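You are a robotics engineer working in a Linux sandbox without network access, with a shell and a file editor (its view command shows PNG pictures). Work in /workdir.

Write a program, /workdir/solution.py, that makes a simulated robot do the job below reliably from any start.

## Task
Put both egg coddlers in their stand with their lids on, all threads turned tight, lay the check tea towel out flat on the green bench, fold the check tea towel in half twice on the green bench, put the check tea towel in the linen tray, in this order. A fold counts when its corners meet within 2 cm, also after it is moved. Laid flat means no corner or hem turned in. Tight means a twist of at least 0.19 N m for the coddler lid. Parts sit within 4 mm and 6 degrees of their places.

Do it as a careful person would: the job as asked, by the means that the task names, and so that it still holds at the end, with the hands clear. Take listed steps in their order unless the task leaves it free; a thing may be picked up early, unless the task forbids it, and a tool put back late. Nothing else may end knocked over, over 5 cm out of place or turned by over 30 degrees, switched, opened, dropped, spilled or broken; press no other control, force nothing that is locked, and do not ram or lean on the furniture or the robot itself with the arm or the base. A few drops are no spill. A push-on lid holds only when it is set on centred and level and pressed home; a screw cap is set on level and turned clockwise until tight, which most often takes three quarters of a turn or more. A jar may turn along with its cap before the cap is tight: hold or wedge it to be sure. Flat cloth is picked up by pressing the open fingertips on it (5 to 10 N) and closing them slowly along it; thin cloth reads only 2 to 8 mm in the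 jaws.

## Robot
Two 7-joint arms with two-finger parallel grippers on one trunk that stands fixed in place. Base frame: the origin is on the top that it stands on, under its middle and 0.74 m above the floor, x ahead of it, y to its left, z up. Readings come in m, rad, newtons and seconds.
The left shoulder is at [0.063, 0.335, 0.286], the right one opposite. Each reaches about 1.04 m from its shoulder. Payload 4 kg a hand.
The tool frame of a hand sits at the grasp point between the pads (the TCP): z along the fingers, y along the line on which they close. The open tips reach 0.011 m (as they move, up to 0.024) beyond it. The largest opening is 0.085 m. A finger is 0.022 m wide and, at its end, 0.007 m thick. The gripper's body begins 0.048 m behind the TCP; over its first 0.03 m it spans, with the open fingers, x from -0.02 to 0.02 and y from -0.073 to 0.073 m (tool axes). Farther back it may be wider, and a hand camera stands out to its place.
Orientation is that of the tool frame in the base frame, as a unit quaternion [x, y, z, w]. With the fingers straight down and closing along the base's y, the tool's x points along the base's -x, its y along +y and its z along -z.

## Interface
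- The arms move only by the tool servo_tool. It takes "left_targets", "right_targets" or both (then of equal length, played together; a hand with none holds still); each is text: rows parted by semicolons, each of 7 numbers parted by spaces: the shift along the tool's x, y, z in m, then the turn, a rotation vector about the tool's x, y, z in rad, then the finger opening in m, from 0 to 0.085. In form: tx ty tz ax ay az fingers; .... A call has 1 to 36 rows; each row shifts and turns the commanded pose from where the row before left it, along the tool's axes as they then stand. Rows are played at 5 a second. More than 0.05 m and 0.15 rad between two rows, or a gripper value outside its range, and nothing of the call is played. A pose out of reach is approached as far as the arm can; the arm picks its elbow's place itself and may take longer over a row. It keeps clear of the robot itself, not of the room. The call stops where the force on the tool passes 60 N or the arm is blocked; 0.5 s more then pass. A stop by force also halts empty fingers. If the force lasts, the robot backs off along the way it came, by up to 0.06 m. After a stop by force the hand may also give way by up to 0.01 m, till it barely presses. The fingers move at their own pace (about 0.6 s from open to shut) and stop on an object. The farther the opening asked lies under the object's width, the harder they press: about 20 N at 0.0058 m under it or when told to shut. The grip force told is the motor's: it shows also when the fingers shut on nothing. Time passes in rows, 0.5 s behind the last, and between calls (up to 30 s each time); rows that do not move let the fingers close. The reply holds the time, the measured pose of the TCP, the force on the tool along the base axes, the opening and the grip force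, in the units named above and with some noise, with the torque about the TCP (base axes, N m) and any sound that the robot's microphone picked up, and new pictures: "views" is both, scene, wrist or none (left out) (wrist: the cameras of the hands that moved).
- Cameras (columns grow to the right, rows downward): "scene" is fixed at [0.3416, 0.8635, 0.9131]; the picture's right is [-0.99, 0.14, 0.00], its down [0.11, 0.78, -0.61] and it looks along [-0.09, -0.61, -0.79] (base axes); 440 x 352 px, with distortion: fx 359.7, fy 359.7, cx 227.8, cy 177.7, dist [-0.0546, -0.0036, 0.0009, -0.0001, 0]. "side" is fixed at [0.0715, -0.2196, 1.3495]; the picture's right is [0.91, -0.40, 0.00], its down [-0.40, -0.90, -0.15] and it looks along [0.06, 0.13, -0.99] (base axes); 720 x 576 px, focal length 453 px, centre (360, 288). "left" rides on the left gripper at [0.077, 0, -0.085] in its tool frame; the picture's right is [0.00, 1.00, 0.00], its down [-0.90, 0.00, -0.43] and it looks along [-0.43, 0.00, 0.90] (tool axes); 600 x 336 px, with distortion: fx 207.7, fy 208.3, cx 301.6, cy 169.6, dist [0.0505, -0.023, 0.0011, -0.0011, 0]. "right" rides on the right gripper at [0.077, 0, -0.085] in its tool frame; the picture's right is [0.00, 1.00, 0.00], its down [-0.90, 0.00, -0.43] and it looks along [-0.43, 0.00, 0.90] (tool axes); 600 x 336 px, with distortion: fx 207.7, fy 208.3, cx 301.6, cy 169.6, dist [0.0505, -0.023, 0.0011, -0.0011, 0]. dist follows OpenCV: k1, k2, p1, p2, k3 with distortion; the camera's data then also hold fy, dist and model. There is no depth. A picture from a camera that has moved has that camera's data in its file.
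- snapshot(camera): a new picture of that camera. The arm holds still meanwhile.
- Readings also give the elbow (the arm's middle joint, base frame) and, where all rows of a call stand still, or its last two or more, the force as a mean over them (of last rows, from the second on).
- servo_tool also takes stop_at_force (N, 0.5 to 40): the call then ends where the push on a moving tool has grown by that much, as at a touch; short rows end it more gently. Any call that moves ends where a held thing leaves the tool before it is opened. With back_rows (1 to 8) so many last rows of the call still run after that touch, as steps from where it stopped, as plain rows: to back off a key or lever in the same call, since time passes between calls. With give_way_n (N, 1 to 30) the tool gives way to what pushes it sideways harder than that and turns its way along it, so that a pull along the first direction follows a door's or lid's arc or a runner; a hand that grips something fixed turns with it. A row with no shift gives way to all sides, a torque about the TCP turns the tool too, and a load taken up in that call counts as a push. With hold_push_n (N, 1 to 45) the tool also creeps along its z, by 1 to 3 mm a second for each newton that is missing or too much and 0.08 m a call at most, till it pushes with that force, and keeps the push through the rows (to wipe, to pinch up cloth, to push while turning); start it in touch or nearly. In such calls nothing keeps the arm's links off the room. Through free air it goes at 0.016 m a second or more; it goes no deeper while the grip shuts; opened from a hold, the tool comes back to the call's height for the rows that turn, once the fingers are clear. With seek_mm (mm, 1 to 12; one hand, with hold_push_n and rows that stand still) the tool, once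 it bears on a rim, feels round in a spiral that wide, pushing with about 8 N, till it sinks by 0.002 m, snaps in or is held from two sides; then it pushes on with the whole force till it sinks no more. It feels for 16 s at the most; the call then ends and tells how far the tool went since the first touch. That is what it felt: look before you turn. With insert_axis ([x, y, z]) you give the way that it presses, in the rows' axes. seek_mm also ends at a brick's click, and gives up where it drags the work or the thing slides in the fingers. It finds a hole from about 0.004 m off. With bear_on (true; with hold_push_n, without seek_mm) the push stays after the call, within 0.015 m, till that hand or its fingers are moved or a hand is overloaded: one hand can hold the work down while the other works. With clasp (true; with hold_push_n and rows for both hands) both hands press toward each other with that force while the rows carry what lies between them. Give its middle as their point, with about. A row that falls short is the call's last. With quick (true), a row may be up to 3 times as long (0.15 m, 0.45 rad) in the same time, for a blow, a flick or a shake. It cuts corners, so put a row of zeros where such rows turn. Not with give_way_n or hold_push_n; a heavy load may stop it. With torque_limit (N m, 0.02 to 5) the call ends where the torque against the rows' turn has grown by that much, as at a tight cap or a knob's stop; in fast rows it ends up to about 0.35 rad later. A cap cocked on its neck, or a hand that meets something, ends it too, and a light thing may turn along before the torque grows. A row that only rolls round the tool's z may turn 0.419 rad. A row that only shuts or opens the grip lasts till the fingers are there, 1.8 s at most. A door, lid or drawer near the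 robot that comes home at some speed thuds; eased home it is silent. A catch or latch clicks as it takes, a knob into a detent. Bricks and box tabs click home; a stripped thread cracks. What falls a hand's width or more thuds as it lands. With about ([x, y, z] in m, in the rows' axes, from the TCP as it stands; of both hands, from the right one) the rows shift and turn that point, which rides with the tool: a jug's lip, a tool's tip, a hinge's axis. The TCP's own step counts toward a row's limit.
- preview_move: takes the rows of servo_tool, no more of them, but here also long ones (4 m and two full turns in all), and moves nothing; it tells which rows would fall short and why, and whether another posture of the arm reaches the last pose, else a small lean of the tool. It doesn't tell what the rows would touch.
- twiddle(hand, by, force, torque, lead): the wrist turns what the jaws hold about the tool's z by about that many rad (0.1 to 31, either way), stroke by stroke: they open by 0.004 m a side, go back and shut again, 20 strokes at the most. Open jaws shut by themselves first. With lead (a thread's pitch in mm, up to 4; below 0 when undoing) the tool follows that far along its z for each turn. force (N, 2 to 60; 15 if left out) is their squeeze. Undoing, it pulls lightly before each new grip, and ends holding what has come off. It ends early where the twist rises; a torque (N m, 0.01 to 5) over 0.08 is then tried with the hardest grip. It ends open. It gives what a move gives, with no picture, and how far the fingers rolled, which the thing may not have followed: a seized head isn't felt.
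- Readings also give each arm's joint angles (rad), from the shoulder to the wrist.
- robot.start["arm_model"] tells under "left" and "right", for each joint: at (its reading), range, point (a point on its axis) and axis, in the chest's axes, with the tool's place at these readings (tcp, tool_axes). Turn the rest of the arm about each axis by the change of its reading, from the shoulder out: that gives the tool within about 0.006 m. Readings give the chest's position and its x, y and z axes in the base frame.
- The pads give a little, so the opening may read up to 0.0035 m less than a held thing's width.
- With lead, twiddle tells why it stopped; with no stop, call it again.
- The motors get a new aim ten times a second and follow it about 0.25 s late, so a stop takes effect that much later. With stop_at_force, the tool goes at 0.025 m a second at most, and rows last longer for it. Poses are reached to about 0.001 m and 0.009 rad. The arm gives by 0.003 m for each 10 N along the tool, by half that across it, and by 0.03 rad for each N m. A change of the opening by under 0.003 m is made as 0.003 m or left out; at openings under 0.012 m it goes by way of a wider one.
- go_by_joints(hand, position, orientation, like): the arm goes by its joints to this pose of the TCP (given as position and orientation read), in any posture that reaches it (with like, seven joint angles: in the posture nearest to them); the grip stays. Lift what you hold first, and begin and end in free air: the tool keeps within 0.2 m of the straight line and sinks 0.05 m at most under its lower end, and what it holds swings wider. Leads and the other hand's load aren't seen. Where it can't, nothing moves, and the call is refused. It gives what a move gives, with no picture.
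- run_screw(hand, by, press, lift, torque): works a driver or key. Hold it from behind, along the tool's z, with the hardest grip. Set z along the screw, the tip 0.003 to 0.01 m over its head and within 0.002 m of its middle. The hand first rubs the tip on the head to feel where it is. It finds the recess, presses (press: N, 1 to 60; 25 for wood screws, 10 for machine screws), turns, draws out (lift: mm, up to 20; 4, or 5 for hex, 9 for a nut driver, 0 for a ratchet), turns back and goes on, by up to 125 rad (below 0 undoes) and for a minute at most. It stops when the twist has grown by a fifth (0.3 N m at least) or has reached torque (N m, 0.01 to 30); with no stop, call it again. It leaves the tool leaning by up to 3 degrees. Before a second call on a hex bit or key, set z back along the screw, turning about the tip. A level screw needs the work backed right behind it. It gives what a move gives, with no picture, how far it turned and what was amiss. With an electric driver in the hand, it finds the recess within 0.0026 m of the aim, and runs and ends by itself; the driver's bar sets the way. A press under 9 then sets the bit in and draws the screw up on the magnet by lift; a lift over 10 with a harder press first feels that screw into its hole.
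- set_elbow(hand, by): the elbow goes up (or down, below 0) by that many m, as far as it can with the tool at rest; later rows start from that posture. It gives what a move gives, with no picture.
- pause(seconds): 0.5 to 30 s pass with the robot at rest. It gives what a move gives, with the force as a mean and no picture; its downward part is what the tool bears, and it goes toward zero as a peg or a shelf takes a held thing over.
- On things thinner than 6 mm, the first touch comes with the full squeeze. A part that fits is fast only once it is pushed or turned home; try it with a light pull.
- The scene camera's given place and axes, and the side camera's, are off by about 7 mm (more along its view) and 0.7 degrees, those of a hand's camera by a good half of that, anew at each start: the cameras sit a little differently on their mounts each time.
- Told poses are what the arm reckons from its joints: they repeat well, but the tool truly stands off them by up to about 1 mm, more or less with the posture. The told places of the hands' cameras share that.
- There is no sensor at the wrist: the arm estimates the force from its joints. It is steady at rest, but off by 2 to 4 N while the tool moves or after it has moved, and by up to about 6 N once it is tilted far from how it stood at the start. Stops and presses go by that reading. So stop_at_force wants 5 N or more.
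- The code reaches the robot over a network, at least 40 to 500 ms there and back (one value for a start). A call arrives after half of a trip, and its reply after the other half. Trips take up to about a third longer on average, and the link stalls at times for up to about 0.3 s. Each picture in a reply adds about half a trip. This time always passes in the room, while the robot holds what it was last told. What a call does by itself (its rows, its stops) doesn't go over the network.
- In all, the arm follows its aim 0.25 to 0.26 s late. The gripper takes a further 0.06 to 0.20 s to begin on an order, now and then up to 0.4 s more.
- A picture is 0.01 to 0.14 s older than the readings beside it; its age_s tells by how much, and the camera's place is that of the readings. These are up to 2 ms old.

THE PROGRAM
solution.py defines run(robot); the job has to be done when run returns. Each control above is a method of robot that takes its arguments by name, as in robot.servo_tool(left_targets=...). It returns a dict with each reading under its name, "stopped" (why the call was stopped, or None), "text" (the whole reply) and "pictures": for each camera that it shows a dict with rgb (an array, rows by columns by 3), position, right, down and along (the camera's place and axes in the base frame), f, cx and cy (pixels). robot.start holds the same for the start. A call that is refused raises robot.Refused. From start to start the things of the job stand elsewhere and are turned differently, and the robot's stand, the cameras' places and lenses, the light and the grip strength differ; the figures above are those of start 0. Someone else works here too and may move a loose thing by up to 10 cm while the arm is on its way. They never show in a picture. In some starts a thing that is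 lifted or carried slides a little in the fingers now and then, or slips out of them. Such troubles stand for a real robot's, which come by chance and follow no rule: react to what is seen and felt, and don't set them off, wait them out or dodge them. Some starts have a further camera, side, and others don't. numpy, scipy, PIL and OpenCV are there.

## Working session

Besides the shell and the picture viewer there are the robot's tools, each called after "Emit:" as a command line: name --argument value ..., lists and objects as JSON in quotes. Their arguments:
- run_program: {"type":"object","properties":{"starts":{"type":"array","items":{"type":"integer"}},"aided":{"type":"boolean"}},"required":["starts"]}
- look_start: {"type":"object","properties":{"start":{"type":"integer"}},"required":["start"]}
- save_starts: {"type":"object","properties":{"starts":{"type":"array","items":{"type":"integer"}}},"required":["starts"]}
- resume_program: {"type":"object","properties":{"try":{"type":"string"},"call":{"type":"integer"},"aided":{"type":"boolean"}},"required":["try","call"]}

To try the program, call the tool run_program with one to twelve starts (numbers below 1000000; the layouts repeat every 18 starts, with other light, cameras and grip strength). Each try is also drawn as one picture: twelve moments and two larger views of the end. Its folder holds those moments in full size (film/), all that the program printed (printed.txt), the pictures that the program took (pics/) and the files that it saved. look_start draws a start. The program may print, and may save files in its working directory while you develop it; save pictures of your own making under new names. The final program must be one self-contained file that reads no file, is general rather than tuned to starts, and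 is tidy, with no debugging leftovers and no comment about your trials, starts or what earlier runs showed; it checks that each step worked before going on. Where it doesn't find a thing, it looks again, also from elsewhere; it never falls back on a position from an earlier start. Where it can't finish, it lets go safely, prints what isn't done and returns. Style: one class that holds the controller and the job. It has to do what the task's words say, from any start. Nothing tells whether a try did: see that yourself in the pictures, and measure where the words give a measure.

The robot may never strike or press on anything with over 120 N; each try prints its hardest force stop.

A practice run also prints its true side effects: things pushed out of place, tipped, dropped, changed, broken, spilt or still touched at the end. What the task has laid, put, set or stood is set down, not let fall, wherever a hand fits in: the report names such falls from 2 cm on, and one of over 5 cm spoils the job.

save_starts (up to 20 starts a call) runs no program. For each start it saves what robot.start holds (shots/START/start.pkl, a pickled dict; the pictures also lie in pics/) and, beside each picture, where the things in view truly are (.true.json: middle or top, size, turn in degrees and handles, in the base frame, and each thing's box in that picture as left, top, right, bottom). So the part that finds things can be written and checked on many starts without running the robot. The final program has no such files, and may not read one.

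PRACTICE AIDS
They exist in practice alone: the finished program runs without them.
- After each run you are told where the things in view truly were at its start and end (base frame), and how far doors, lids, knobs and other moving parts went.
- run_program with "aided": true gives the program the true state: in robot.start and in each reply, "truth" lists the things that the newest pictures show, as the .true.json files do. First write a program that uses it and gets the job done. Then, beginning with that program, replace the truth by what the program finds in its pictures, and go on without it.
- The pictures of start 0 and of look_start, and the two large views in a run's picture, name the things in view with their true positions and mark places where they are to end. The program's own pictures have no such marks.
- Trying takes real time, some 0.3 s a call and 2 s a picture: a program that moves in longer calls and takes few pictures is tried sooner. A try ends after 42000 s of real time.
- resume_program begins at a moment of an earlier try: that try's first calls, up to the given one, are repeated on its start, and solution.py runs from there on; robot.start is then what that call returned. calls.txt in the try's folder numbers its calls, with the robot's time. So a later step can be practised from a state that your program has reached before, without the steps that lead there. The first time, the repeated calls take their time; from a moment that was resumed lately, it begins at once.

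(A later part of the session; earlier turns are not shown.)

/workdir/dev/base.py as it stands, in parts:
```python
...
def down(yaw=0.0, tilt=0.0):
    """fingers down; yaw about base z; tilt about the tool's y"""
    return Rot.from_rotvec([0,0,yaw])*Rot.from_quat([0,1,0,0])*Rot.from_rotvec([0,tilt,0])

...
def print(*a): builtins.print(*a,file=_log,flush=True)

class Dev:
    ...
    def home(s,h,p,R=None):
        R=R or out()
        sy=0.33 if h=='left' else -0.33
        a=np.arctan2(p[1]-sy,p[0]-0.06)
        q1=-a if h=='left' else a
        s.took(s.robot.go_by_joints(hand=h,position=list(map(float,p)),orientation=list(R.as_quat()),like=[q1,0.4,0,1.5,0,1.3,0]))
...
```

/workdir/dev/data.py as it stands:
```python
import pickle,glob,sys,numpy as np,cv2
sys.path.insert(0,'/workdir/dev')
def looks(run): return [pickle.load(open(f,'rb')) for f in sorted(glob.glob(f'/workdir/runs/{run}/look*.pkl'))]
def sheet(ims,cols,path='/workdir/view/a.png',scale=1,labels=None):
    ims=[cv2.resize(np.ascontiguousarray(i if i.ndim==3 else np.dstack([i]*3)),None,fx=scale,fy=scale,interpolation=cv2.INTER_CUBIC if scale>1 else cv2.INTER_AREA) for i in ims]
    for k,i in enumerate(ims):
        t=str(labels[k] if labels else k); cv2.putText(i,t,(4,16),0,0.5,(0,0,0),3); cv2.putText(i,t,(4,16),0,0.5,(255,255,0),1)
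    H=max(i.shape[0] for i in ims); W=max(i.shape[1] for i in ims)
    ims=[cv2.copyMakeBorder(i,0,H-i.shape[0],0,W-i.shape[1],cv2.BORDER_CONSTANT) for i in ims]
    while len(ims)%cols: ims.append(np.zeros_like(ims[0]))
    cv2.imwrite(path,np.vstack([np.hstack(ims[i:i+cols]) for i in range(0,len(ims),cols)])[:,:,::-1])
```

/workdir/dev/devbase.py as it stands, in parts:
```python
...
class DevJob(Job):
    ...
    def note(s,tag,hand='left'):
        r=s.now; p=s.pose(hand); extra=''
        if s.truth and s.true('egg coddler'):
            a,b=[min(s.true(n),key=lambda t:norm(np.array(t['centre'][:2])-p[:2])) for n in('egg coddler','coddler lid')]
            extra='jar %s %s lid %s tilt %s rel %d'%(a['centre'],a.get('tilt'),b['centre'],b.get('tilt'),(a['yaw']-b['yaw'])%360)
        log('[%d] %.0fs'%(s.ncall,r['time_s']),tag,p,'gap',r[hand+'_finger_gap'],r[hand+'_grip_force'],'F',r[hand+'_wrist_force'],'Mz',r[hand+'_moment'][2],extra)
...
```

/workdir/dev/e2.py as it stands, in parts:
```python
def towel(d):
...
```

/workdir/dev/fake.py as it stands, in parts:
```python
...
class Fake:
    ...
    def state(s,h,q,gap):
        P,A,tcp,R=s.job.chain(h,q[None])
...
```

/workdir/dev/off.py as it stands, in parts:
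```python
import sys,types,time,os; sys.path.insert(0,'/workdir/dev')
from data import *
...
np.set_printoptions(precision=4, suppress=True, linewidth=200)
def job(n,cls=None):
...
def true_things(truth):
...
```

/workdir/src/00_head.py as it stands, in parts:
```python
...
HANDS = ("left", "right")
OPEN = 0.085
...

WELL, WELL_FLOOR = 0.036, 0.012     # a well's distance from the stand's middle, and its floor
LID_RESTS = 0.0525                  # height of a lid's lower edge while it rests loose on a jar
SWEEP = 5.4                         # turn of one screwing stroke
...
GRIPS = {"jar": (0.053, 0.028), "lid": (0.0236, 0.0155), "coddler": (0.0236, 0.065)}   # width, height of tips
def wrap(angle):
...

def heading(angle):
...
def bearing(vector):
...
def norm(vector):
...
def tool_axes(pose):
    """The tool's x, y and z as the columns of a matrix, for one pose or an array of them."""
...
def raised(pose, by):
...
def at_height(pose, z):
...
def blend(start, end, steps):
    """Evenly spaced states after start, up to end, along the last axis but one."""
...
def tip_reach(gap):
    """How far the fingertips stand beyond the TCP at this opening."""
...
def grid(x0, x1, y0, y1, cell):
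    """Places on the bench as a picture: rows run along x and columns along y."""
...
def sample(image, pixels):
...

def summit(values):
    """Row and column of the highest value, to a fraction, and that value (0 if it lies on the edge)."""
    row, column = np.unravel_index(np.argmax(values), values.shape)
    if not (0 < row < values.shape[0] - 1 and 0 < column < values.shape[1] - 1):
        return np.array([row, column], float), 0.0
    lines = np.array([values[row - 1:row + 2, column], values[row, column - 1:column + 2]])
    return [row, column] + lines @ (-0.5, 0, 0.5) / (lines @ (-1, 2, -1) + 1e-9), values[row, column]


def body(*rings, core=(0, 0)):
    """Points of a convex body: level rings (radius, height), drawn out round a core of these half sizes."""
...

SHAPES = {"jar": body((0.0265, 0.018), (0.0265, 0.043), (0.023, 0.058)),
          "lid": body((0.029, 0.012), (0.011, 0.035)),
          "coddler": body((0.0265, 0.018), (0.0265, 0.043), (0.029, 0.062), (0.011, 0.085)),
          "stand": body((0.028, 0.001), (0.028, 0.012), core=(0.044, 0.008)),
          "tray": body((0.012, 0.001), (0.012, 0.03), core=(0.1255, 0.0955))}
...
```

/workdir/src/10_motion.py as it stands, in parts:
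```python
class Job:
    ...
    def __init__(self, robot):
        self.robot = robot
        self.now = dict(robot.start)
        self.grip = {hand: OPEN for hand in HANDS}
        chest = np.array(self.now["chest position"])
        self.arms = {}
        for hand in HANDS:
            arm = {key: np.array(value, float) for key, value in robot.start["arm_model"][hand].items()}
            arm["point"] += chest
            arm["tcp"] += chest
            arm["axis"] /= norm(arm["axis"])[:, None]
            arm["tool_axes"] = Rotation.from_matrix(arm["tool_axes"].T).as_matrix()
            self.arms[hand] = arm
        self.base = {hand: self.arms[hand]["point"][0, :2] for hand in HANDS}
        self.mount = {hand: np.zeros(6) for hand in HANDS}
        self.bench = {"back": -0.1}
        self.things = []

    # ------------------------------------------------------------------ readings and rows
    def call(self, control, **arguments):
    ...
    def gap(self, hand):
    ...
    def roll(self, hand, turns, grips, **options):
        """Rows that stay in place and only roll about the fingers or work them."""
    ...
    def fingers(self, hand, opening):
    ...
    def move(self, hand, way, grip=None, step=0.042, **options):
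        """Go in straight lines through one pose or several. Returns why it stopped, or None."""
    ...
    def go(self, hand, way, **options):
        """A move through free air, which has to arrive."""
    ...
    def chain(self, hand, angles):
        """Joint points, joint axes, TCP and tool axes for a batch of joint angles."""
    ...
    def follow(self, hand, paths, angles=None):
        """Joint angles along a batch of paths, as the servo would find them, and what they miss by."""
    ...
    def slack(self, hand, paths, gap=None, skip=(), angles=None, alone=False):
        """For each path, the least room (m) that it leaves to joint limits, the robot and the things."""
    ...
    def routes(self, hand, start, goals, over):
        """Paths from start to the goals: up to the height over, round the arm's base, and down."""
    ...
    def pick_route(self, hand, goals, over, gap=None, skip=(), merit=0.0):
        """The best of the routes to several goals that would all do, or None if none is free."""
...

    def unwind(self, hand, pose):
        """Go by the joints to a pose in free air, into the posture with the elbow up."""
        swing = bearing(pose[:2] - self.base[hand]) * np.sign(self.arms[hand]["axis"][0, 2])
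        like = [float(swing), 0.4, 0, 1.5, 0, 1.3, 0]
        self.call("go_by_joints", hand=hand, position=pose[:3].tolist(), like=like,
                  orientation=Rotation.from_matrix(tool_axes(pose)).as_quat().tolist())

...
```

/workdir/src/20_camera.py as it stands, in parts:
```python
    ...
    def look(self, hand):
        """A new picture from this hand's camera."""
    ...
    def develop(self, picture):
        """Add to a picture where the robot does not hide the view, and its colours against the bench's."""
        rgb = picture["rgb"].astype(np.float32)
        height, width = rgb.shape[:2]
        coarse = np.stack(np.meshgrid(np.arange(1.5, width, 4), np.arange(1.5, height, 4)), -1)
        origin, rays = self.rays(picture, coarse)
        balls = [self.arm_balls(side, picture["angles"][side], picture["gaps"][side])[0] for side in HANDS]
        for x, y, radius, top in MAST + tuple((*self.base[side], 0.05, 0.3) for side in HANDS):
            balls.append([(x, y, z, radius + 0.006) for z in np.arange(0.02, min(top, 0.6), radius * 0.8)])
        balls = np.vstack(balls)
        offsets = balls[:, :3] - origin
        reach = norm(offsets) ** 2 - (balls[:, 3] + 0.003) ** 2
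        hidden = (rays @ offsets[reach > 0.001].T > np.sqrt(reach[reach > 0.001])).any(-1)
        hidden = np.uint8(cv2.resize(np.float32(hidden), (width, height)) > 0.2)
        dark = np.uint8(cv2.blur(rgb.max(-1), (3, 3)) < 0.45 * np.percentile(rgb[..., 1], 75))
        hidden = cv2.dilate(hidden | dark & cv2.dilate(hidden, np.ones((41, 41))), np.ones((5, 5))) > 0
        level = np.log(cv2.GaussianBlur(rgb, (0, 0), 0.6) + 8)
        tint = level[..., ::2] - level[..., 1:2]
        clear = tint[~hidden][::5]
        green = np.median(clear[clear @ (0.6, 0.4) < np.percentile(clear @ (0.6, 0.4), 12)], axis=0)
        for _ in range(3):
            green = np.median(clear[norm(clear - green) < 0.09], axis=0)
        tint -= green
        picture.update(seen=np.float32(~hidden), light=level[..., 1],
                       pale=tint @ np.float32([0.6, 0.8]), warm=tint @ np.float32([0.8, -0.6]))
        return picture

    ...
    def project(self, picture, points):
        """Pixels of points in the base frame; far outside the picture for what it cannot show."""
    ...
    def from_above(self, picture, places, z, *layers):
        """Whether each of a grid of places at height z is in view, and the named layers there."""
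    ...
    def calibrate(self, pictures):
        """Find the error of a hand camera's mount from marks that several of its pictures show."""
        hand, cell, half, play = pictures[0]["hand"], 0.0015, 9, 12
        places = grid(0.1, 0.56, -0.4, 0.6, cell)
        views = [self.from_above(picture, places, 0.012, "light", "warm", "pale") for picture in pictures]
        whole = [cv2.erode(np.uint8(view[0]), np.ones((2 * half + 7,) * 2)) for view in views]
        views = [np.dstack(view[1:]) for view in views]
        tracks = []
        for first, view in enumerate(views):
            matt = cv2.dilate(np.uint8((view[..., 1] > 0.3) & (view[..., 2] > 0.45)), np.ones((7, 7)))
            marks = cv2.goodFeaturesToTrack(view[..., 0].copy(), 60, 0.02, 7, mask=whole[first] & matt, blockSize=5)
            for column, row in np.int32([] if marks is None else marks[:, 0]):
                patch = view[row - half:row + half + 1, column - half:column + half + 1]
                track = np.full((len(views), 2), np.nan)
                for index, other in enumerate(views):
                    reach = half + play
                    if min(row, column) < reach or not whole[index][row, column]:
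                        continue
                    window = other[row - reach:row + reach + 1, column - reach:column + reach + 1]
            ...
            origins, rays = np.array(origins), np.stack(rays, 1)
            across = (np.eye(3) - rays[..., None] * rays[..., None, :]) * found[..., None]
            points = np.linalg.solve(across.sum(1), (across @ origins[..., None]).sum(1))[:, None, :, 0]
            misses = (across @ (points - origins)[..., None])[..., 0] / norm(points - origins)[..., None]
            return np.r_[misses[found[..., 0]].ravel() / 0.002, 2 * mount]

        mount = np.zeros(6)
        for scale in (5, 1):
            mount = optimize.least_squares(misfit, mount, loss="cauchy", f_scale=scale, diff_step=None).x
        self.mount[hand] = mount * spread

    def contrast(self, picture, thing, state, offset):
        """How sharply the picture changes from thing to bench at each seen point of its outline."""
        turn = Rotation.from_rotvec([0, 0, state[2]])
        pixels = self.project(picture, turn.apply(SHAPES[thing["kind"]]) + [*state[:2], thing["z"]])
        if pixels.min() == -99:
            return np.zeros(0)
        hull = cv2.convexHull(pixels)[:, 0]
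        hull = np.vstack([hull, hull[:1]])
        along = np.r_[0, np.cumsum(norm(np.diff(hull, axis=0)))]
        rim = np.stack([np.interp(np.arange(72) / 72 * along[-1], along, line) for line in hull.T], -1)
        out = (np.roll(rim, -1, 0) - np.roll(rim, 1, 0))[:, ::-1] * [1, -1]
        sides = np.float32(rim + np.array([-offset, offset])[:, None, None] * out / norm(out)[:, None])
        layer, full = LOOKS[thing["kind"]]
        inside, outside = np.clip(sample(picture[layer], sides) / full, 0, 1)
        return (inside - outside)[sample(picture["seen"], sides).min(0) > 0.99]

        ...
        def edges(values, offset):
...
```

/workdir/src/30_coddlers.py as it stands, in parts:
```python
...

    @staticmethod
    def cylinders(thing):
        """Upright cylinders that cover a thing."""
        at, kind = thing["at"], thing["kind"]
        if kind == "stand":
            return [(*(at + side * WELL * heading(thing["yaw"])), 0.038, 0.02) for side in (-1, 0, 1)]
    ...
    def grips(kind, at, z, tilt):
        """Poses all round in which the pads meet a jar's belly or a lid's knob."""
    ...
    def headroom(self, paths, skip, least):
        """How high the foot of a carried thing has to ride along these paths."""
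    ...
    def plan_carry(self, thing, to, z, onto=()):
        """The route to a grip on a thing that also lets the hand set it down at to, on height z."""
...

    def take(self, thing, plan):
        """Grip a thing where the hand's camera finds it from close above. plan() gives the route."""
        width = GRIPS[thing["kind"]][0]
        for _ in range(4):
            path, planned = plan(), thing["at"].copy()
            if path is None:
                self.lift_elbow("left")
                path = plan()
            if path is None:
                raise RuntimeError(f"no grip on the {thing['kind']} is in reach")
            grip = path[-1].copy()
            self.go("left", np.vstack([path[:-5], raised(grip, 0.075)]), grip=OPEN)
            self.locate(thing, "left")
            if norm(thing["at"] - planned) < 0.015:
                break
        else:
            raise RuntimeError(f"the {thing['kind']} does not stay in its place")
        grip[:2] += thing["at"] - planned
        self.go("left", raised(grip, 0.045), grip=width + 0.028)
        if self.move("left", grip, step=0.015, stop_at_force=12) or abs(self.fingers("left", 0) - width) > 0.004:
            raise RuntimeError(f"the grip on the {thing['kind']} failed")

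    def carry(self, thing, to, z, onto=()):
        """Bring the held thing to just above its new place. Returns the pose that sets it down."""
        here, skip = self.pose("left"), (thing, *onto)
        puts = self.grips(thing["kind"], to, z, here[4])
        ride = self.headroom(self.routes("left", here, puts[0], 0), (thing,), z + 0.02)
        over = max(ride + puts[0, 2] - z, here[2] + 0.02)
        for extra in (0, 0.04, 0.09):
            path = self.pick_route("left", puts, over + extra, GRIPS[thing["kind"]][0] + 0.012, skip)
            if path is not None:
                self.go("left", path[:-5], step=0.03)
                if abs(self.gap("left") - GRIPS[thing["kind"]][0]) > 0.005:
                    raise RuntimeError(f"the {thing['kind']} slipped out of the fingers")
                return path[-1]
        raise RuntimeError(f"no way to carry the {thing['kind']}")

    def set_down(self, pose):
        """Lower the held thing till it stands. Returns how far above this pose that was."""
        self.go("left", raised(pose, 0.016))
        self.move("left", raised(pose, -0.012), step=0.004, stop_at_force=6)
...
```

```bash
cd /workdir && python3 - <<'E'
import re
p='/workdir/src/00_head.py'; s=open(p).read()
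i=s.index('SHAPES = {'); s=s[:i]+'''SHAPES = {"jar": body((0.0268, 0.02), (0.0268, 0.046), (0.0244, 0.0562)),
          "lid": body((0.028, 0.011), (0.0095, 0.0335)),
          "coddler": body((0.0268, 0.02), (0.0268, 0.046), (0.028, 0.061), (0.0095, 0.0835)),
          "stand": body((0.0305, 0.001), (0.0305, 0.0105), core=(0.0405, 0.005)),
          "tray": body((0.013, 0.001), (0.013, 0.027), core=(0.126, 0.095))}
LOOKS = {"jar": ("grey", 0.046), "lid": ("grey", 0.011), "coddler": ("grey", 0.058),
         "stand": ("brown", 0.01), "tray": ("tan", 0.025)}   # the layer that shows a thing, height of its outline


'''
open(p,'w').write(s)
p='/workdir/src/20_camera.py'; s=open(p).read()
s=s.replace('''        picture.update(seen=np.float32(~hidden), light=level[..., 1],
                       pale=tint @ np.float32([0.6, 0.8]), warm=tint @ np.float32([0.8, -0.6]))
''','''        pale, warm = tint @ np.float32([0.6, 0.8]), tint @ np.float32([0.8, -0.6])
        picture.update(seen=np.float32(~hidden), light=level[..., 1], pale=pale, warm=warm,
                       grey=np.clip(pale / 0.25, 0, 1) * np.clip((0.55 - warm) / 0.25, 0, 1),
                       brown=np.clip(warm / 0.7, 0, 1), tan=np.clip((warm - 0.5 * pale) / 0.3, 0, 1))
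''')
s=s.replace('''            matt = cv2.dilate(np.uint8((view[..., 1] > 0.3) & (view[..., 2] > 0.45)), np.ones((7, 7)))
''','''            matt = cv2.dilate(np.uint8((view[..., 1] > 0.22) & (view[..., 2] > 0.3)), np.ones((9, 9)))
''')
s=s.replace('''        layer, full = LOOKS[thing["kind"]]
        inside, outside = np.clip(sample(picture[layer], sides) / full, 0, 1)
''','''        inside, outside = sample(picture[LOOKS[thing["kind"]][0]], sides)
''')
s=s.replace(', diff_step=None','')
s=s.replace('''        turn = Rotation.from_rotvec([0, 0, state[2]])
        pixels = self.project(picture, turn.apply(SHAPES[thing["kind"]]) + [*state[:2], thing["z"]])
''','''        pixels = self.project(picture, self.points(dict(thing, at=state[:2], yaw=state[2])))
''')
s=s.replace('''    def contrast(self''','''    @staticmethod
    def points(thing):
        return Rotation.from_rotvec([0, 0, thing["yaw"]]).apply(SHAPES[thing["kind"]]) + [*thing["at"], thing["z"]]

    def contrast(self''')
s+='''    # ------------------------------------------------------------------ finding things

    def mosaic(self, pictures, places, z, layer):
        """The mean of a layer over the pictures that show each place, and how many do."""
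        seen, values = np.array([self.from_above(picture, places, z, layer) for picture in pictures]).swapaxes(0, 1)
        return (seen * values).sum(0) / np.maximum(seen.sum(0), 1), seen.sum(0)

    def measure_bench(self, pictures):
        places = grid(-0.3, 0.7, -0.8, 0.9, CELL)
        pale, count = self.mosaic(pictures, places, 0, "pale")
        bare = (np.hypot(pale, self.mosaic(pictures, places, 0, "warm")[0]) < 0.16) & (count > 0)
        bare = largest(ndimage.binary_opening(bare, iterations=2))
        xs, ys = places[bare.sum(1) > 25, 0, 0], places[0, bare.sum(0) > 20, 1]
        self.bench = {"back": min(xs.min(), -0.08), "front": xs.max(), "right": ys.min(), "left": ys.max()}

    def inside_bench(self, places):
        """How far these places lie inside the bench's edges."""
        x, y = places[..., 0], places[..., 1]
        return np.min([x - self.bench["back"], self.bench["front"] - x,
                       y - self.bench["right"], self.bench["left"] - y], axis=0)

    def search(self, kind, pictures, most):
        """Up to this many things of a kind that the pictures may show, each with its score."""
        places = grid(-0.3, 0.7, -0.8, 0.9, CELL)
        layer, z = LOOKS[kind]
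        evidence = np.float32(self.mosaic(pictures, places, z, layer)[0] * (self.inside_bench(places) > 0.005))
        yaws = np.arange(0, np.pi, np.pi / 24) if kind in ("stand", "tray") else [0.0]
        half = int(norm(SHAPES[kind][:, :2]).max() / CELL) + 6
        responses = []
        for yaw in yaws:
            inside = np.zeros((2 * half + 1,) * 2, np.uint8)
            outline = self.points(dict(kind=kind, at=(0, 0), z=0, yaw=yaw))[:, 1::-1] / CELL + half
            cv2.fillConvexPoly(inside, cv2.convexHull(np.int32(outline.round())), 1)
            ring = cv2.dilate(inside, np.ones((9, 9))) - cv2.dilate(inside, np.ones((3, 3)))
            responses.append(cv2.filter2D(evidence, -1, inside / inside.sum() - ring / ring.sum()))
        response, best_yaw = np.max(responses, axis=0), np.argmax(responses, axis=0)
        found = []
        while len(found) < most and response.max() > 0.25:
            index = np.unravel_index(np.argmax(response), response.shape)
            response[norm(places - places[index]) < 0.04] = 0
            thing = dict(kind=kind, at=places[index], z=0.0, yaw=yaws[best_yaw[index]])
            thing["score"] = self.fit(thing, pictures)
            found.append(thing)
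        return found

    def cloth_map(self, pictures, places):
        """Where the towel lies: the largest pale patch with red marks on it."""
        pale, warm = (self.mosaic(pictures, places, 0.008, layer)[0] for layer in ("pale", "warm"))
        patches = ndimage.binary_opening((pale > 0.2) & (warm < pale + 0.15) & (self.inside_bench(places) > 0.005),
                                         iterations=round(0.012 / (places[1, 0, 0] - places[0, 0, 0])))
        return ndimage.binary_fill_holes(largest(patches, (pale > 0.4) & (warm > 0.2)))

    def sort_out(self, pictures):
        """Tell from the pictures where the stand, the tray, the towel and the coddlers' parts are."""
        places = grid(-0.3, 0.7, -0.8, 0.9, CELL)
        cloth = self.cloth_map(pictures, places)
        self.cloth = places[::2, ::2][cloth[::2, ::2]]
        self.things = [thing for kind in ("stand", "tray") for thing in self.search(kind, pictures, 1)
                       if thing["score"] > 0.15]
        guesses = [thing for kind in ("jar", "lid", "coddler") for thing in self.search(kind, pictures, 7)]
        for thing in guesses:
            if thing["kind"] != "lid" and any(norm(thing["at"] - well) < 0.02 for well in self.wells()):
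                thing["z"] = WELL_FLOOR
                thing["score"] = self.fit(thing, pictures)
        depth = ndimage.distance_transform_edt(cloth) * CELL
        small = []
        for thing in sorted(guesses, key=lambda thing: -thing["score"]):
            on_cloth = depth.flat[np.argmin(norm(places - thing["at"]))] > 0 and thing["score"] < 0.3
            if thing["score"] > 0.17 and not on_cloth and all(norm(thing["at"] - one["at"]) > 0.045 for one in small):
                small.append(thing)
        for kinds in (("jar", "coddler"), ("lid",)):
            self.things += [thing for thing in small if thing["kind"] in kinds][:2]

    def find(self, kind):
        return [thing for thing in self.things if thing["kind"] == kind]

    def wells(self):
        return [stand["at"] + side * WELL * heading(stand["yaw"]) for stand in self.find("stand") for side in (-1, 1)]

    def all_found(self):
        closed = len(self.find("coddler"))
        return ([len(self.find(kind)) for kind in ("stand", "tray", "jar", "lid")] == [1, 1, 2 - closed, 2 - closed]
                and len(self.cloth) > 0)

    def view_from(self, hand, poses):
        """Pictures from those of the poses that the hand can get to."""
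        pictures = []
        for pose in poses:
            if self.travel(hand, np.array(pose, float), needed=False):
                pictures.append(self.look(hand))
        return pictures

    def get_ready(self):
        """Bring both arms into their working posture, and calibrate their cameras on the towel."""
        self.overview = []
        for hand in reversed(HANDS):
            self.unwind(hand, self.rest(hand))
            self.overview.append(self.look(hand))
        self.measure_bench(self.overview)
        places = grid(-0.3, 0.7, -0.8, 0.9, CELL)
        cloth = self.cloth_map(self.overview, places)
        middle = places[cloth].mean(0) if cloth.any() else np.array([0.3, 0.0])
        for hand, first in zip(reversed(HANDS), self.overview):
            outward = bearing(middle - self.base[hand])
            pictures = [first]
            for turn, tilt, aside in ((-1.5, 0.45, 0.03), (0, -0.1, -0.02), (1.5, 0.45, 0.03), (0, 0.7, 0.12)):
                if self.travel(hand, self.viewpoints(middle, 0.2, outward + turn, tilt, aside), needed=False):
                    pictures.append(self.look(hand))
            self.calibrate(pictures)
            if hand == "right":
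                self.park(hand)

    @staticmethod
    def viewpoints(place, height, yaw, tilt, short):
        """Poses of about this yaw, best first, whose TCP stays this far short of being above the place."""
        yaws = yaw + np.array([0, 0.3, -0.3, 0.6, -0.6])
        return np.c_[place - short * heading(yaws), np.full(5, height), yaws, np.full(5, tilt)]

    def survey(self):
        """Find everything on the bench, from more and more sides till nothing is missing."""
        self.park("right")
        pictures = [self.look("right")]
        for poses in SURVEY:
            pictures += self.view_from("left", poses)
            self.measure_bench(pictures + self.overview)
            self.sort_out(pictures)
            if self.all_found():
                return
        raise RuntimeError("some of the things cannot be found")

    def locate(self, thing, picture, within=0.012):
        """Sharpen a thing's place from a close picture. It has to be where it was thought to be."""
        seen = dict(thing)
        if self.fit(seen, [picture]) < 0.15 or norm(seen["at"] - thing["at"]) > within:
            raise RuntimeError(f"the {thing['kind']} is not where it was")
        thing.update(seen)

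'''
open(p,'w').write(s)
p='/workdir/src/00_head.py'; s=open(p).read()
s=s.replace('''def summit(''','''def largest(mask, weights=1):
    """The connected part of a mask that holds the most weight."""
    labels, count = ndimage.label(mask)
    sums = ndimage.sum_labels(mask * weights, labels, np.arange(count + 1))
    return (labels == np.argmax(sums)) & mask


def summit(''')
s=s.replace('''WELL, WELL_FLOOR''','''CELL = 0.004                        # grain of the maps of the bench
SURVEY = (((0.32, 0.14, 0.33, -1.57, 0.2), (0.4, 0.3, 0.33, 0, 0.15), (0.3, 0.3, 0.33, 1.57, 0.3),
           (0.24, 0.54, 0.33, 1.57, 0.15)),
          ((0.12, 0.62, 0.25, 1.57, 0), (0.42, 0.5, 0.25, 0, 0.1), (0.42, 0.1, 0.25, 0, 0.1)),
          ((0.3, 0.5, 0.22, 0.8, -0.1), (0.28, 0.12, 0.22, -0.8, -0.1), (0.36, -0.12, 0.3, -1.57, 0.3)))

WELL, WELL_FLOOR''',1)
open(p,'w').write(s)
p='/workdir/src/10_motion.py'; s=open(p).read()
i=s.index('    def unwind('); s=s[:i]+'''    def elbow_up(self, hand, pose):
        """Joint angles that reach a pose with the elbow up."""
        azimuth = bearing(pose[:2] - self.base[hand])
        seed = [azimuth * np.sign(self.arms[hand]["axis"][0, 2]), 0.4, 0, 1.8, 0, 1.0, 0]
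        return self.follow(hand, np.tile(pose, (1, 4, 1)), np.array(seed))[0][0, -1]

    def rest(self, hand):
        return np.r_[self.base[hand] + [0.32, 0], 0.33, 0, 0.15]

    def unwind(self, hand, pose):
        """Go by the joints to a pose in free air, into the posture with the elbow up."""
        self.call("go_by_joints", hand=hand, position=pose[:3].tolist(), like=self.elbow_up(hand, pose).tolist(),
                  orientation=Rotation.from_matrix(tool_axes(pose)).as_quat().tolist())

    def lift_elbow(self, hand, slump=0.01):
        """Bring an elbow that has swung sideways, and so sunk by more than slump, back up."""
        points = self.chain(hand, np.array([self.now[hand + "_joint angles"]]))[0][0]
        line = (points[5] - points[1]) / norm(points[5] - points[1])
        out = points[3] - points[1] - line * (line @ (points[3] - points[1]))
        missing = norm(out) * norm(line[:2]) - out[2]
        if missing > slump:
            self.call("set_elbow", hand=hand, by=float(missing))

    def planned(self, hand, plan):
        """The path that plan() gives from here or, failing that, from a fresh posture."""
        self.lift_elbow(hand, 0.07)
        path = plan()
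        if path is None:
            here = self.pose(hand)
            away = here[:2] - self.base[hand]
            fresh = np.r_[self.base[hand] + away * max(1, 0.32 / norm(away)), max(here[2], 0.22), bearing(away), 0]
            self.move(hand, self.routes(hand, here, fresh, 0.22))
            self.lift_elbow(hand, 0.004)
            path = plan()
        return path

    def travel(self, hand, goals, grip=None, over=0.2, needed=True):
        """Take the empty hand through the air to one of these poses, the earlier ones preferred."""
        goals = np.atleast_2d(goals)
        if norm(self.pose(hand)[:3] - goals[0, :3]) < 0.005 and abs(wrap(self.pose(hand)[3] - goals[0, 3])) < 0.05:
            return True
        path = self.planned(hand, lambda: self.pick_route(hand, goals, over, grip, merit=-0.003 * np.arange(len(goals))))
        if path is not None:
            self.go(hand, path, grip=grip)
        elif needed:
            raise RuntimeError(f"the {hand} hand finds no free way")
        return path is not None

    def park(self, hand):
        side = np.sign(self.base[hand][1])
        self.travel(hand, self.rest(hand) + [0, side * 0.05, 0, 0, 0], grip=OPEN)

'''
s=s.replace('''        self.things = []
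''','''        self.things, self.cloth, self.overview = [], np.zeros((0, 2)), []
        self.taken = None
''')
open(p,'w').write(s)
p='/workdir/src/30_coddlers.py'; s=open(p).read()
i=s.index('    def take('); s=s[:i]+'''    def take(self, thing, plan):
        """Grip a thing where the hand's camera finds it from close above. plan() gives the route."""
        width = GRIPS[thing["kind"]][0]
        path, expected = self.planned("left", plan), thing["at"]
        if path is None:
            raise RuntimeError(f"no grip on the {thing['kind']} is in reach")
        grip = path[-1].copy()
        self.go("left", np.vstack([path[:-5], raised(grip, 0.07)]), grip=OPEN)
        self.locate(thing, self.look("left"))
        grip[:2] += thing["at"] - expected
        self.go("left", raised(grip, 0.035), grip=width + 0.026)
        if self.move("left", grip, step=0.015, stop_at_force=12) or abs(self.fingers("left", 0) - width) > 0.004:
            raise RuntimeError(f"the grip on the {thing['kind']} failed")
        self.taken = thing, grip

    def check_hold(self):
        thing = self.taken[0]
        if abs(self.gap("left") - GRIPS[thing["kind"]][0]) > 0.005:
            self.taken = None
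            raise RuntimeError(f"the {thing['kind']} slipped out of the fingers")

    def carry(self, place, z, onto=None):
        """Bring the held thing above place(), on top of onto. Returns the pose that sets it down."""
        thing, grip = self.taken
        kind, skip, here = thing["kind"], (thing, onto), self.pose("left")
        puts = self.grips(kind, place(), z, here[4])
        ride = self.headroom(self.routes("left", here, puts[0], 0), (thing,), z + 0.02)
        over = max(ride + puts[0, 2] - z, here[2] + 0.02)
        for extra in (0, 0.04, 0.09):
            path = self.pick_route("left", puts, over + extra, GRIPS[kind][0] + 0.014, skip)
            if path is not None:
                break
        else:
            raise RuntimeError(f"there is no way to carry the {kind}")
        put, expected, way = path[-1].copy(), place(), path[:-5]
        aside = way.copy()
        aside[:, :2] -= np.linspace(0, 0.055, len(way))[:, None] ** 2 / 0.055 * heading(put[3])
        aside[2:, 2] += self.headroom(aside, (thing,), ride) - ride
        clear = self.slack("left", np.vstack([aside, blend(aside[-1], way[-1], 2)])[None], GRIPS[kind][0], skip)
        self.go("left", aside if onto and clear[0] > 0.003 else way, step=0.03)
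        self.check_hold()
        if onto:
            picture, here = self.look("left"), self.pose("left")
            offset = self.grips(kind, (0, 0), 0, here[4])[0, 2]
            pad = here[:2] + (tip_reach(GRIPS[kind][0]) - 0.009) * tool_axes(here)[:2, 2]
            held = dict(thing, at=pad, z=here[2] - offset)
            if self.fit(held, [picture], 0.003) > 0.12 and norm(held["at"] - pad) < 0.012:
                put[:2] -= heading(put[3]) * (heading(put[3]) @ (held["at"] - pad))
            self.note("held off %s" % (held["at"] - pad))
            hull = np.int32(cv2.convexHull(self.project(picture, self.points(held))))
            cv2.fillConvexPoly(picture["seen"], hull, 0)
            cv2.polylines(picture["seen"], [hull], True, 0, 9)
            self.locate(onto, picture)
            put[:2] += place() - expected
            self.go("left", at_height(put, here[2]), step=0.03)
        return put

    def set_down(self, pose):
        """Lower the held thing till it stands. Returns how far above this pose that was."""
        self.go("left", raised(pose, 0.018))
        self.check_hold()
        self.move("left", raised(pose, -0.012), step=0.004, stop_at_force=6)
        return self.pose("left")[2] - pose[2]

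    def let_go(self):
        self.fingers("left", min(self.gap("left") + 0.014, OPEN))
        self.taken = None
        self.go("left", raised(self.pose("left"), 0.06))

    def screwing_room(self, thing, at):
        """Room for the upright hand to turn either way on a coddler at this place."""
        middle = self.grips("coddler", at, 0, 0)[0]
        middle[3] = bearing(at - self.base["left"])
        sweeps = blend(middle, middle + np.outer((1, -1), (0, 0, 0, SWEEP / 2, 0)), 12)
        return self.slack("left", sweeps, 0.05, (thing,), self.elbow_up("left", middle)).min()

    def work_place(self, jar):
        """Where a lid can be screwed on this jar: where it stands, or else the nearest free place."""
        places = np.vstack([jar["at"], grid(0.0, 0.6, -0.1, 0.8, 0.02).reshape(-1, 2)])
        others = np.array([c for thing in self.things if thing is not jar for c in self.cylinders(thing)])
        free = np.min([(norm(places[:, None] - others[:, :2]) - others[:, 2]).min(1), self.inside_bench(places),
                       norm(places[:, None] - self.cloth).min(1), norm(places - self.base["left"]) - 0.23], axis=0)
        free[0] += 0.03
        fit = (free > 0.07) & (norm(places - self.base["left"]) < 0.55)
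        for place in sorted(places[fit], key=lambda place: norm(place - jar["at"]))[:20]:
            if self.screwing_room(jar, place) > 0.005:
                return place
        raise RuntimeError("there is no free place to screw a lid on")

    def make_room_to_screw(self, jar):
        place = self.work_place(jar)
        if norm(place - jar["at"]) > 0:
            self.take(jar, lambda: self.plan_carry(jar, place, 0))
            self.set_down(self.carry(lambda: place, 0))
            jar.update(at=place, z=0.0)
            self.let_go()

    def put_lid_on(self, jar, lid):
        """Set a lid on the jar's collar. The two count as one coddler from then on."""
        self.take(lid, lambda: self.plan_carry(lid, jar["at"], LID_RESTS, (jar,)))
        high = self.set_down(self.carry(lambda: jar["at"], LID_RESTS, jar))
        self.note("lid set %.4f" % high)
        self.things = [thing for thing in self.things if thing is not lid]
        jar["kind"] = "coddler"
        self.let_go()

    def screw_lid(self, coddler):
        """Turn the lid home. The push that goes with it keeps the jar from turning on the bench."""
        def plan():
            pose = self.grips("coddler", coddler["at"], 0.003, 0)[0]
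            pose[3] = bearing(coddler["at"] - self.base["left"]) + SWEEP / 2
            return self.pick_route("left", pose[None], 0.16, 0.05, (coddler,))

        for push in (20, 45, 45):
            self.take(coddler, plan)
            self.roll("left", [0] * 5, 0, hold_push_n=push)
            self.note("pressed")
            self.roll("left", [SWEEP / 18] * 18, 0, hold_push_n=push)
            self.note("turned")
            self.let_go()

    def put_in_stand(self, coddler):
        stand = self.find("stand")[0]
        free = [index for index, well in enumerate(self.wells())
                if all(norm(one["at"] - well) > 0.02 for one in self.find("coddler"))]
        index = min(free, key=lambda index: norm(self.wells()[index] - self.base["left"]))
        self.take(coddler, lambda: self.plan_carry(coddler, self.wells()[index], WELL_FLOOR))
        high = self.set_down(self.carry(lambda: self.wells()[index], WELL_FLOOR, stand))
        self.note("in stand %.4f" % high)
        coddler.update(at=self.wells()[index], z=WELL_FLOOR)
        self.let_go()

    def coddler_step(self):
        """Do the next thing that the coddlers need. Returns False if there is nothing left to do."""
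        loose = [one for one in self.find("coddler") if one["z"] == 0]
        if loose:
            self.make_room_to_screw(loose[0])
            self.screw_lid(loose[0])
            self.put_in_stand(loose[0])
        elif self.find("jar"):
            jar = max(self.find("jar"), key=lambda thing: norm(thing["at"] - self.base["left"]))
            self.make_room_to_screw(jar)
            self.put_lid_on(jar, min(self.find("lid"), key=lambda thing: norm(thing["at"] - jar["at"])))
        else:
            return False
        return True

'''
open(p,'w').write(s)
E
cat > /tmp/s1.py <<'E'
exec(open('/workdir/dev/off.py').read())
for run in sorted(glob.glob('/workdir/runs/009_*')):
    run=os.path.basename(run); j=job(int(run[9:])); L=[j.develop(l) for l in looks(run)]; T=true_things(L[-1]['truth'])
    t0=time.time()
    try: j.calibrate([L[k] for k in (1,7,8,9,10)]); j.calibrate([L[k] for k in (0,2,3,4,5)])
    except RuntimeError as e: print(e)
    P=[L[k] for k in (0,10,1,7,6)]
    j.measure_bench(P); j.sort_out(P); b=np.array([t for t in L[-1]['truth'] if t['name']=='green bench'][0]['top'])
    out=[]
    for t in j.things:
        u=min(T,key=lambda u:norm(u['at']-t['at'])); out.append('%s%s %.0f(%.2f)'%(t['kind'][0],'' if u['kind']==t['kind'] else '!!',1000*norm(u['at']-t['at']),t['score']))
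    print(run,j.all_found(),np.round(1000*(np.array(list(j.bench.values()))-[b[0]-.34,b[0]+.34,b[1]-.59,b[1]+.59])),len(j.cloth),*out,'%.1fs'%(time.time()-t0))
E
python3 /tmp/s1.py
```

```text
009_start18 False [-195.    9.  -16.  268.] 0 s 1(0.72) t 3(0.54) j 0(0.40) j 1(0.36) l 1(0.48) l 0(0.47) 2.7s
009_start20 False [-145.   15. -210.  230.] 0 s 1(0.73) t 381(0.33) j 0(0.44) l 2(0.45) l 0(0.35) 2.2s
009_start21 False [-145.   11. -160.  352.] 0 s 0(0.72) t 3(0.49) l 1(0.39) l 1(0.37) 2.0s
009_start22 False [-145.    7.   -8.  220.] 0 s 2(0.70) t 0(0.59) j!! 308(0.23) l!! 2(0.40) l 0(0.39) 2.2s
009_start23 False [-195.    5.   -6.  226.] 0 s 1(0.76) t 2(0.63) j 1(0.49) j 1(0.42) l 1(0.50) l 1(0.45) 3.2s
009_start24 False [-195.   13.  -12.  280.] 0 s 2(0.65) t 2(0.64) j 2(0.40) c!! 157(0.28) l 3(0.45) l 1(0.39) 2.8s
009_start26 False [-195.    5.   -8.  172.] 0 s 1(0.77) t 2(0.59) j 1(0.48) j 2(0.40) l 1(0.49) l 1(0.46) 3.0s
009_start28 False [-195.    9. -148.  276.] 0 s 0(0.69) t 2(0.60) j 1(0.39) j 1(0.35) l 0(0.41) l 0(0.39) 2.3s
009_start31 False [-195.    9.  -10.  226.] 0 s 0(0.74) t 2(0.62) j 2(0.38) j 2(0.37) l 1(0.50) l 2(0.43) 2.3s
009_start32 False [ -95.    9. -130.   18.] 0 s 1(0.70) t 1(0.70) j 1(0.48) j 1(0.42) l 1(0.53) l 1(0.43) 2.0s
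009_start34 False [-95.   9. -10.  22.] 0 s 3(0.65) t 2(0.73) j 2(0.50) j 3(0.44) l 3(0.53) l 4(0.52) 2.4s
the left camera shows too few marks to be calibrated
009_start35 False [-145.    7.   -8.  164.] 0 s 4(0.65) t 3(0.65) j 4(0.41) j 2(0.33) l 2(0.44) l 3(0.42) 1.6s
```

```bash
cd /workdir && cat > /tmp/s2.py <<'E'
exec(open('/workdir/dev/off.py').read())
ims=[]
for run in ('009_start18','009_start21','009_start35','009_start32'):
    j=job(int(run[9:])); L=[j.develop(l) for l in looks(run)]
    P=[L[k] for k in (0,10,1,7,6)]; pl=grid(-0.3,0.7,-0.8,0.9,CELL)
    pale,n=j.mosaic(P,pl,0,'pale'); warm=j.mosaic(P,pl,0,'warm')[0]
    ims.append(np.uint8(np.clip(np.dstack([warm/0.6,pale/0.4,pale/0.4]),0,1)*255)[::-1,::-1]); 
    ims.append(np.uint8(np.dstack([np.hypot(pale,warm)<0.16,np.hypot(pale,warm)<0.1,n>0])*255)[::-1,::-1]); ims.append(L[9]['rgb'][20:270,90:515])
    print(np.percentile(L[9]['pale'][L[9]['seen']>0],[50,90,99,99.8]))
sheet(ims,3)
E
python3 /tmp/s2.py
```

```text
[0.0033 0.1126 0.2214 0.3179]
[0.0066 0.0917 0.1794 0.3136]
[0.0045 0.1032 0.205  0.2865]
[0.0114 0.1319 0.1739 0.2784]
```

View /workdir/view/a.png

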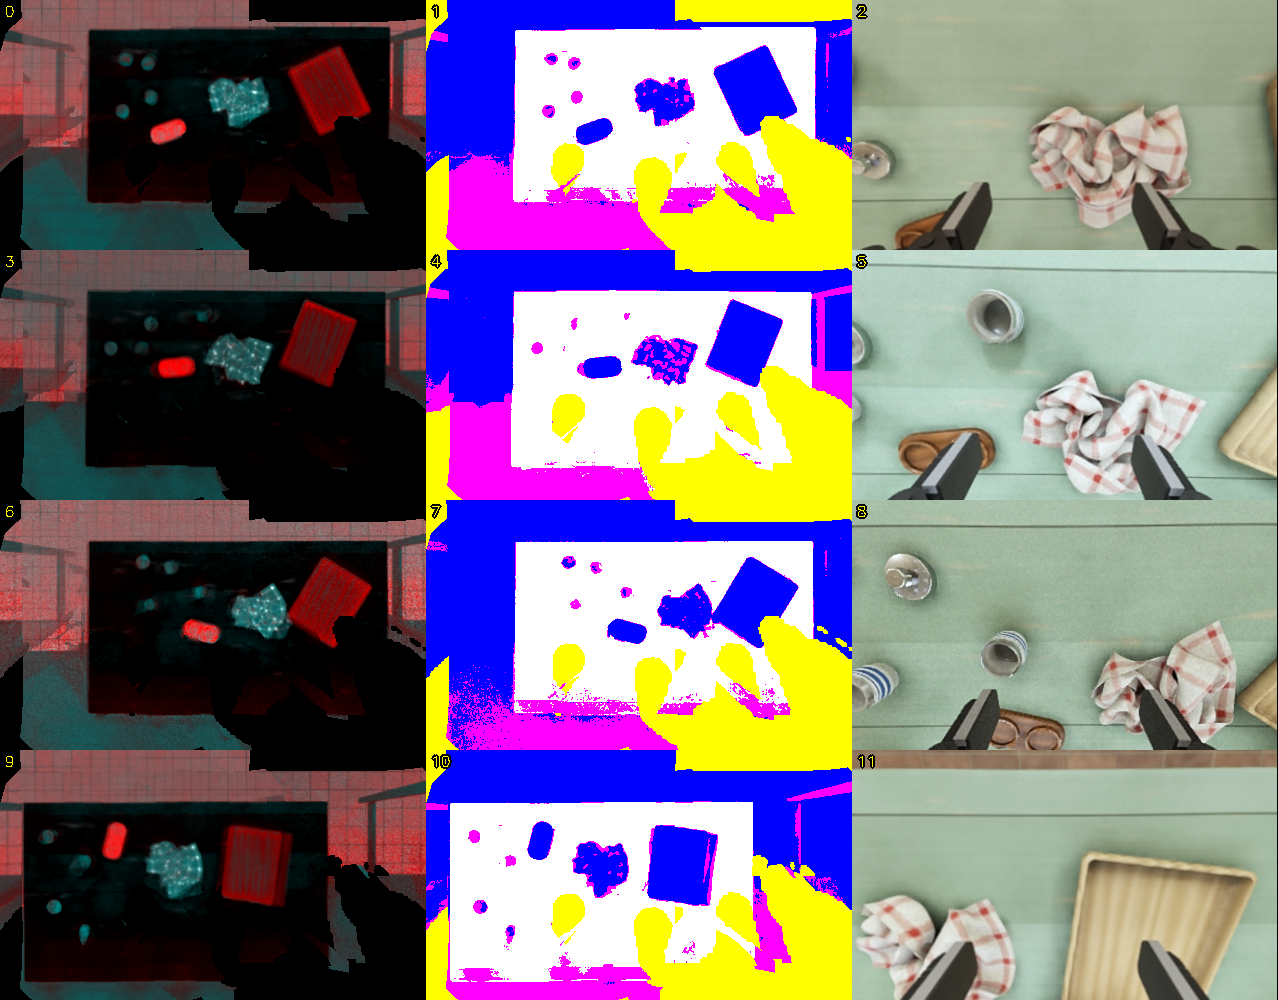

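```bash
cd /workdir && python3 - <<'E'
p='/workdir/src/20_camera.py'; s=open(p).read()
i=s.index('    def measure_bench'); k=s.index('    def inside_bench')
s=s[:i]+'''    def measure_bench(self, pictures):
        places = grid(0.26, 0.7, -0.8, 0.9, CELL)
        pale, count = self.mosaic(pictures, places, 0, "pale")
        bare = (np.hypot(pale, self.mosaic(pictures, places, 0, "warm")[0]) < 0.11) & (count > 0)
        bare = largest(ndimage.binary_opening(bare, iterations=2))
        front, ys = places[bare.sum(1) > 60, 0, 0].max() - CELL / 2, places[0, bare.sum(0) > 12, 1]
        self.bench = {"back": front - BENCH_DEPTH, "front": front, "right": ys.min(), "left": ys.max()}

'''+s[k:]
s=s.replace('''(pale > 0.2) & (warm < pale + 0.15)''','''(pale > 0.08) & (warm < pale + 0.12)''').replace('(pale > 0.4) & (warm > 0.2)','(pale > 0.15) & (warm > 0.08)')
s=s.replace('''np.uint8((view[..., 1] > 0.22) & (view[..., 2] > 0.3))''','''np.uint8((view[..., 1] > 0.12) & (view[..., 2] > 0.17) & on_bench)''')
s=s.replace('''        tracks = []
''','''        on_bench, tracks = self.inside_bench(places) > 0.02, []
''')
s=s.replace('''np.clip(pale / 0.25, 0, 1) * np.clip((0.55 - warm) / 0.25, 0, 1)''','''np.clip(pale / 0.2, 0, 1) * np.clip((0.4 - warm) / 0.2, 0, 1)''')
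s=s.replace('response.max() > 0.25','response.max() > 0.12')
open(p,'w').write(s)
p='/workdir/src/00_head.py'; s=open(p).read()
s=s.replace('CELL = 0.004 ','BENCH_DEPTH = 0.68\nCELL = 0.004 ')
open(p,'w').write(s)
E
sed -i 's/    try: j.calibrate/    j.measure_bench(L[:2])\n    try: j.calibrate/' /tmp/s1.py; python3 /tmp/s1.py
```

```text
009_start18 True [  7.   7. -12.   4.] 521 s 1(0.72) t 3(0.55) j 0(0.50) j 1(0.45) l 1(0.60) l 0(0.59) 3.8s
009_start20 True [ 5.  5. -6.  6.] 458 s 1(0.73) t 1(0.55) j 1(0.54) j 1(0.41) l 2(0.56) l 0(0.44) 3.3s
009_start21 True [ 5.  5. -4.  8.] 528 s 0(0.72) t 3(0.49) j 1(0.42) j 1(0.39) l 1(0.49) l 1(0.46) 2.9s
009_start22 False [ 5.  5. -8.  4.] 552 s 2(0.70) t 0(0.60) j 1(0.44) l!! 2(0.50) l 0(0.48) 2.9s
009_start23 True [ 3.  3. -6.  6.] 539 s 1(0.75) t 2(0.64) j 1(0.61) j 1(0.52) l 1(0.62) l 1(0.56) 3.7s
009_start24 False [  3.   3. 308.   4.] 569 s 2(0.63) j 2(0.50) j 1(0.40) l 2(0.56) l 1(0.48) 3.0s
009_start26 True [ 3.  3. -8.  4.] 623 s 1(0.77) t 2(0.59) j 1(0.60) j 2(0.51) l 1(0.61) l 1(0.58) 3.5s
009_start28 True [ 7.  7. -4.  8.] 571 s 1(0.69) t 2(0.60) j 0(0.48) j 1(0.43) l 0(0.52) l 0(0.49) 3.4s
009_start31 True [  7.   7. -10.   6.] 521 s 1(0.73) t 2(0.62) j 2(0.47) j 2(0.45) l 1(0.62) l 2(0.54) 3.6s
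009_start32 True [  7.   7. -10.   6.] 530 s 0(0.70) t 1(0.70) j 1(0.60) j 1(0.52) l 1(0.66) l 1(0.53) 2.6s
009_start34 True [ 7.  7. -6. 10.] 579 s 3(0.65) t 2(0.73) j 2(0.62) j 3(0.55) l 4(0.66) l 4(0.64) 3.3s
009_start35 True [ 5.  5. -4.  8.] 503 s 2(0.68) t 1(0.64) j 1(0.49) j 1(0.43) l 1(0.62) l 1(0.56) 2.9s
```

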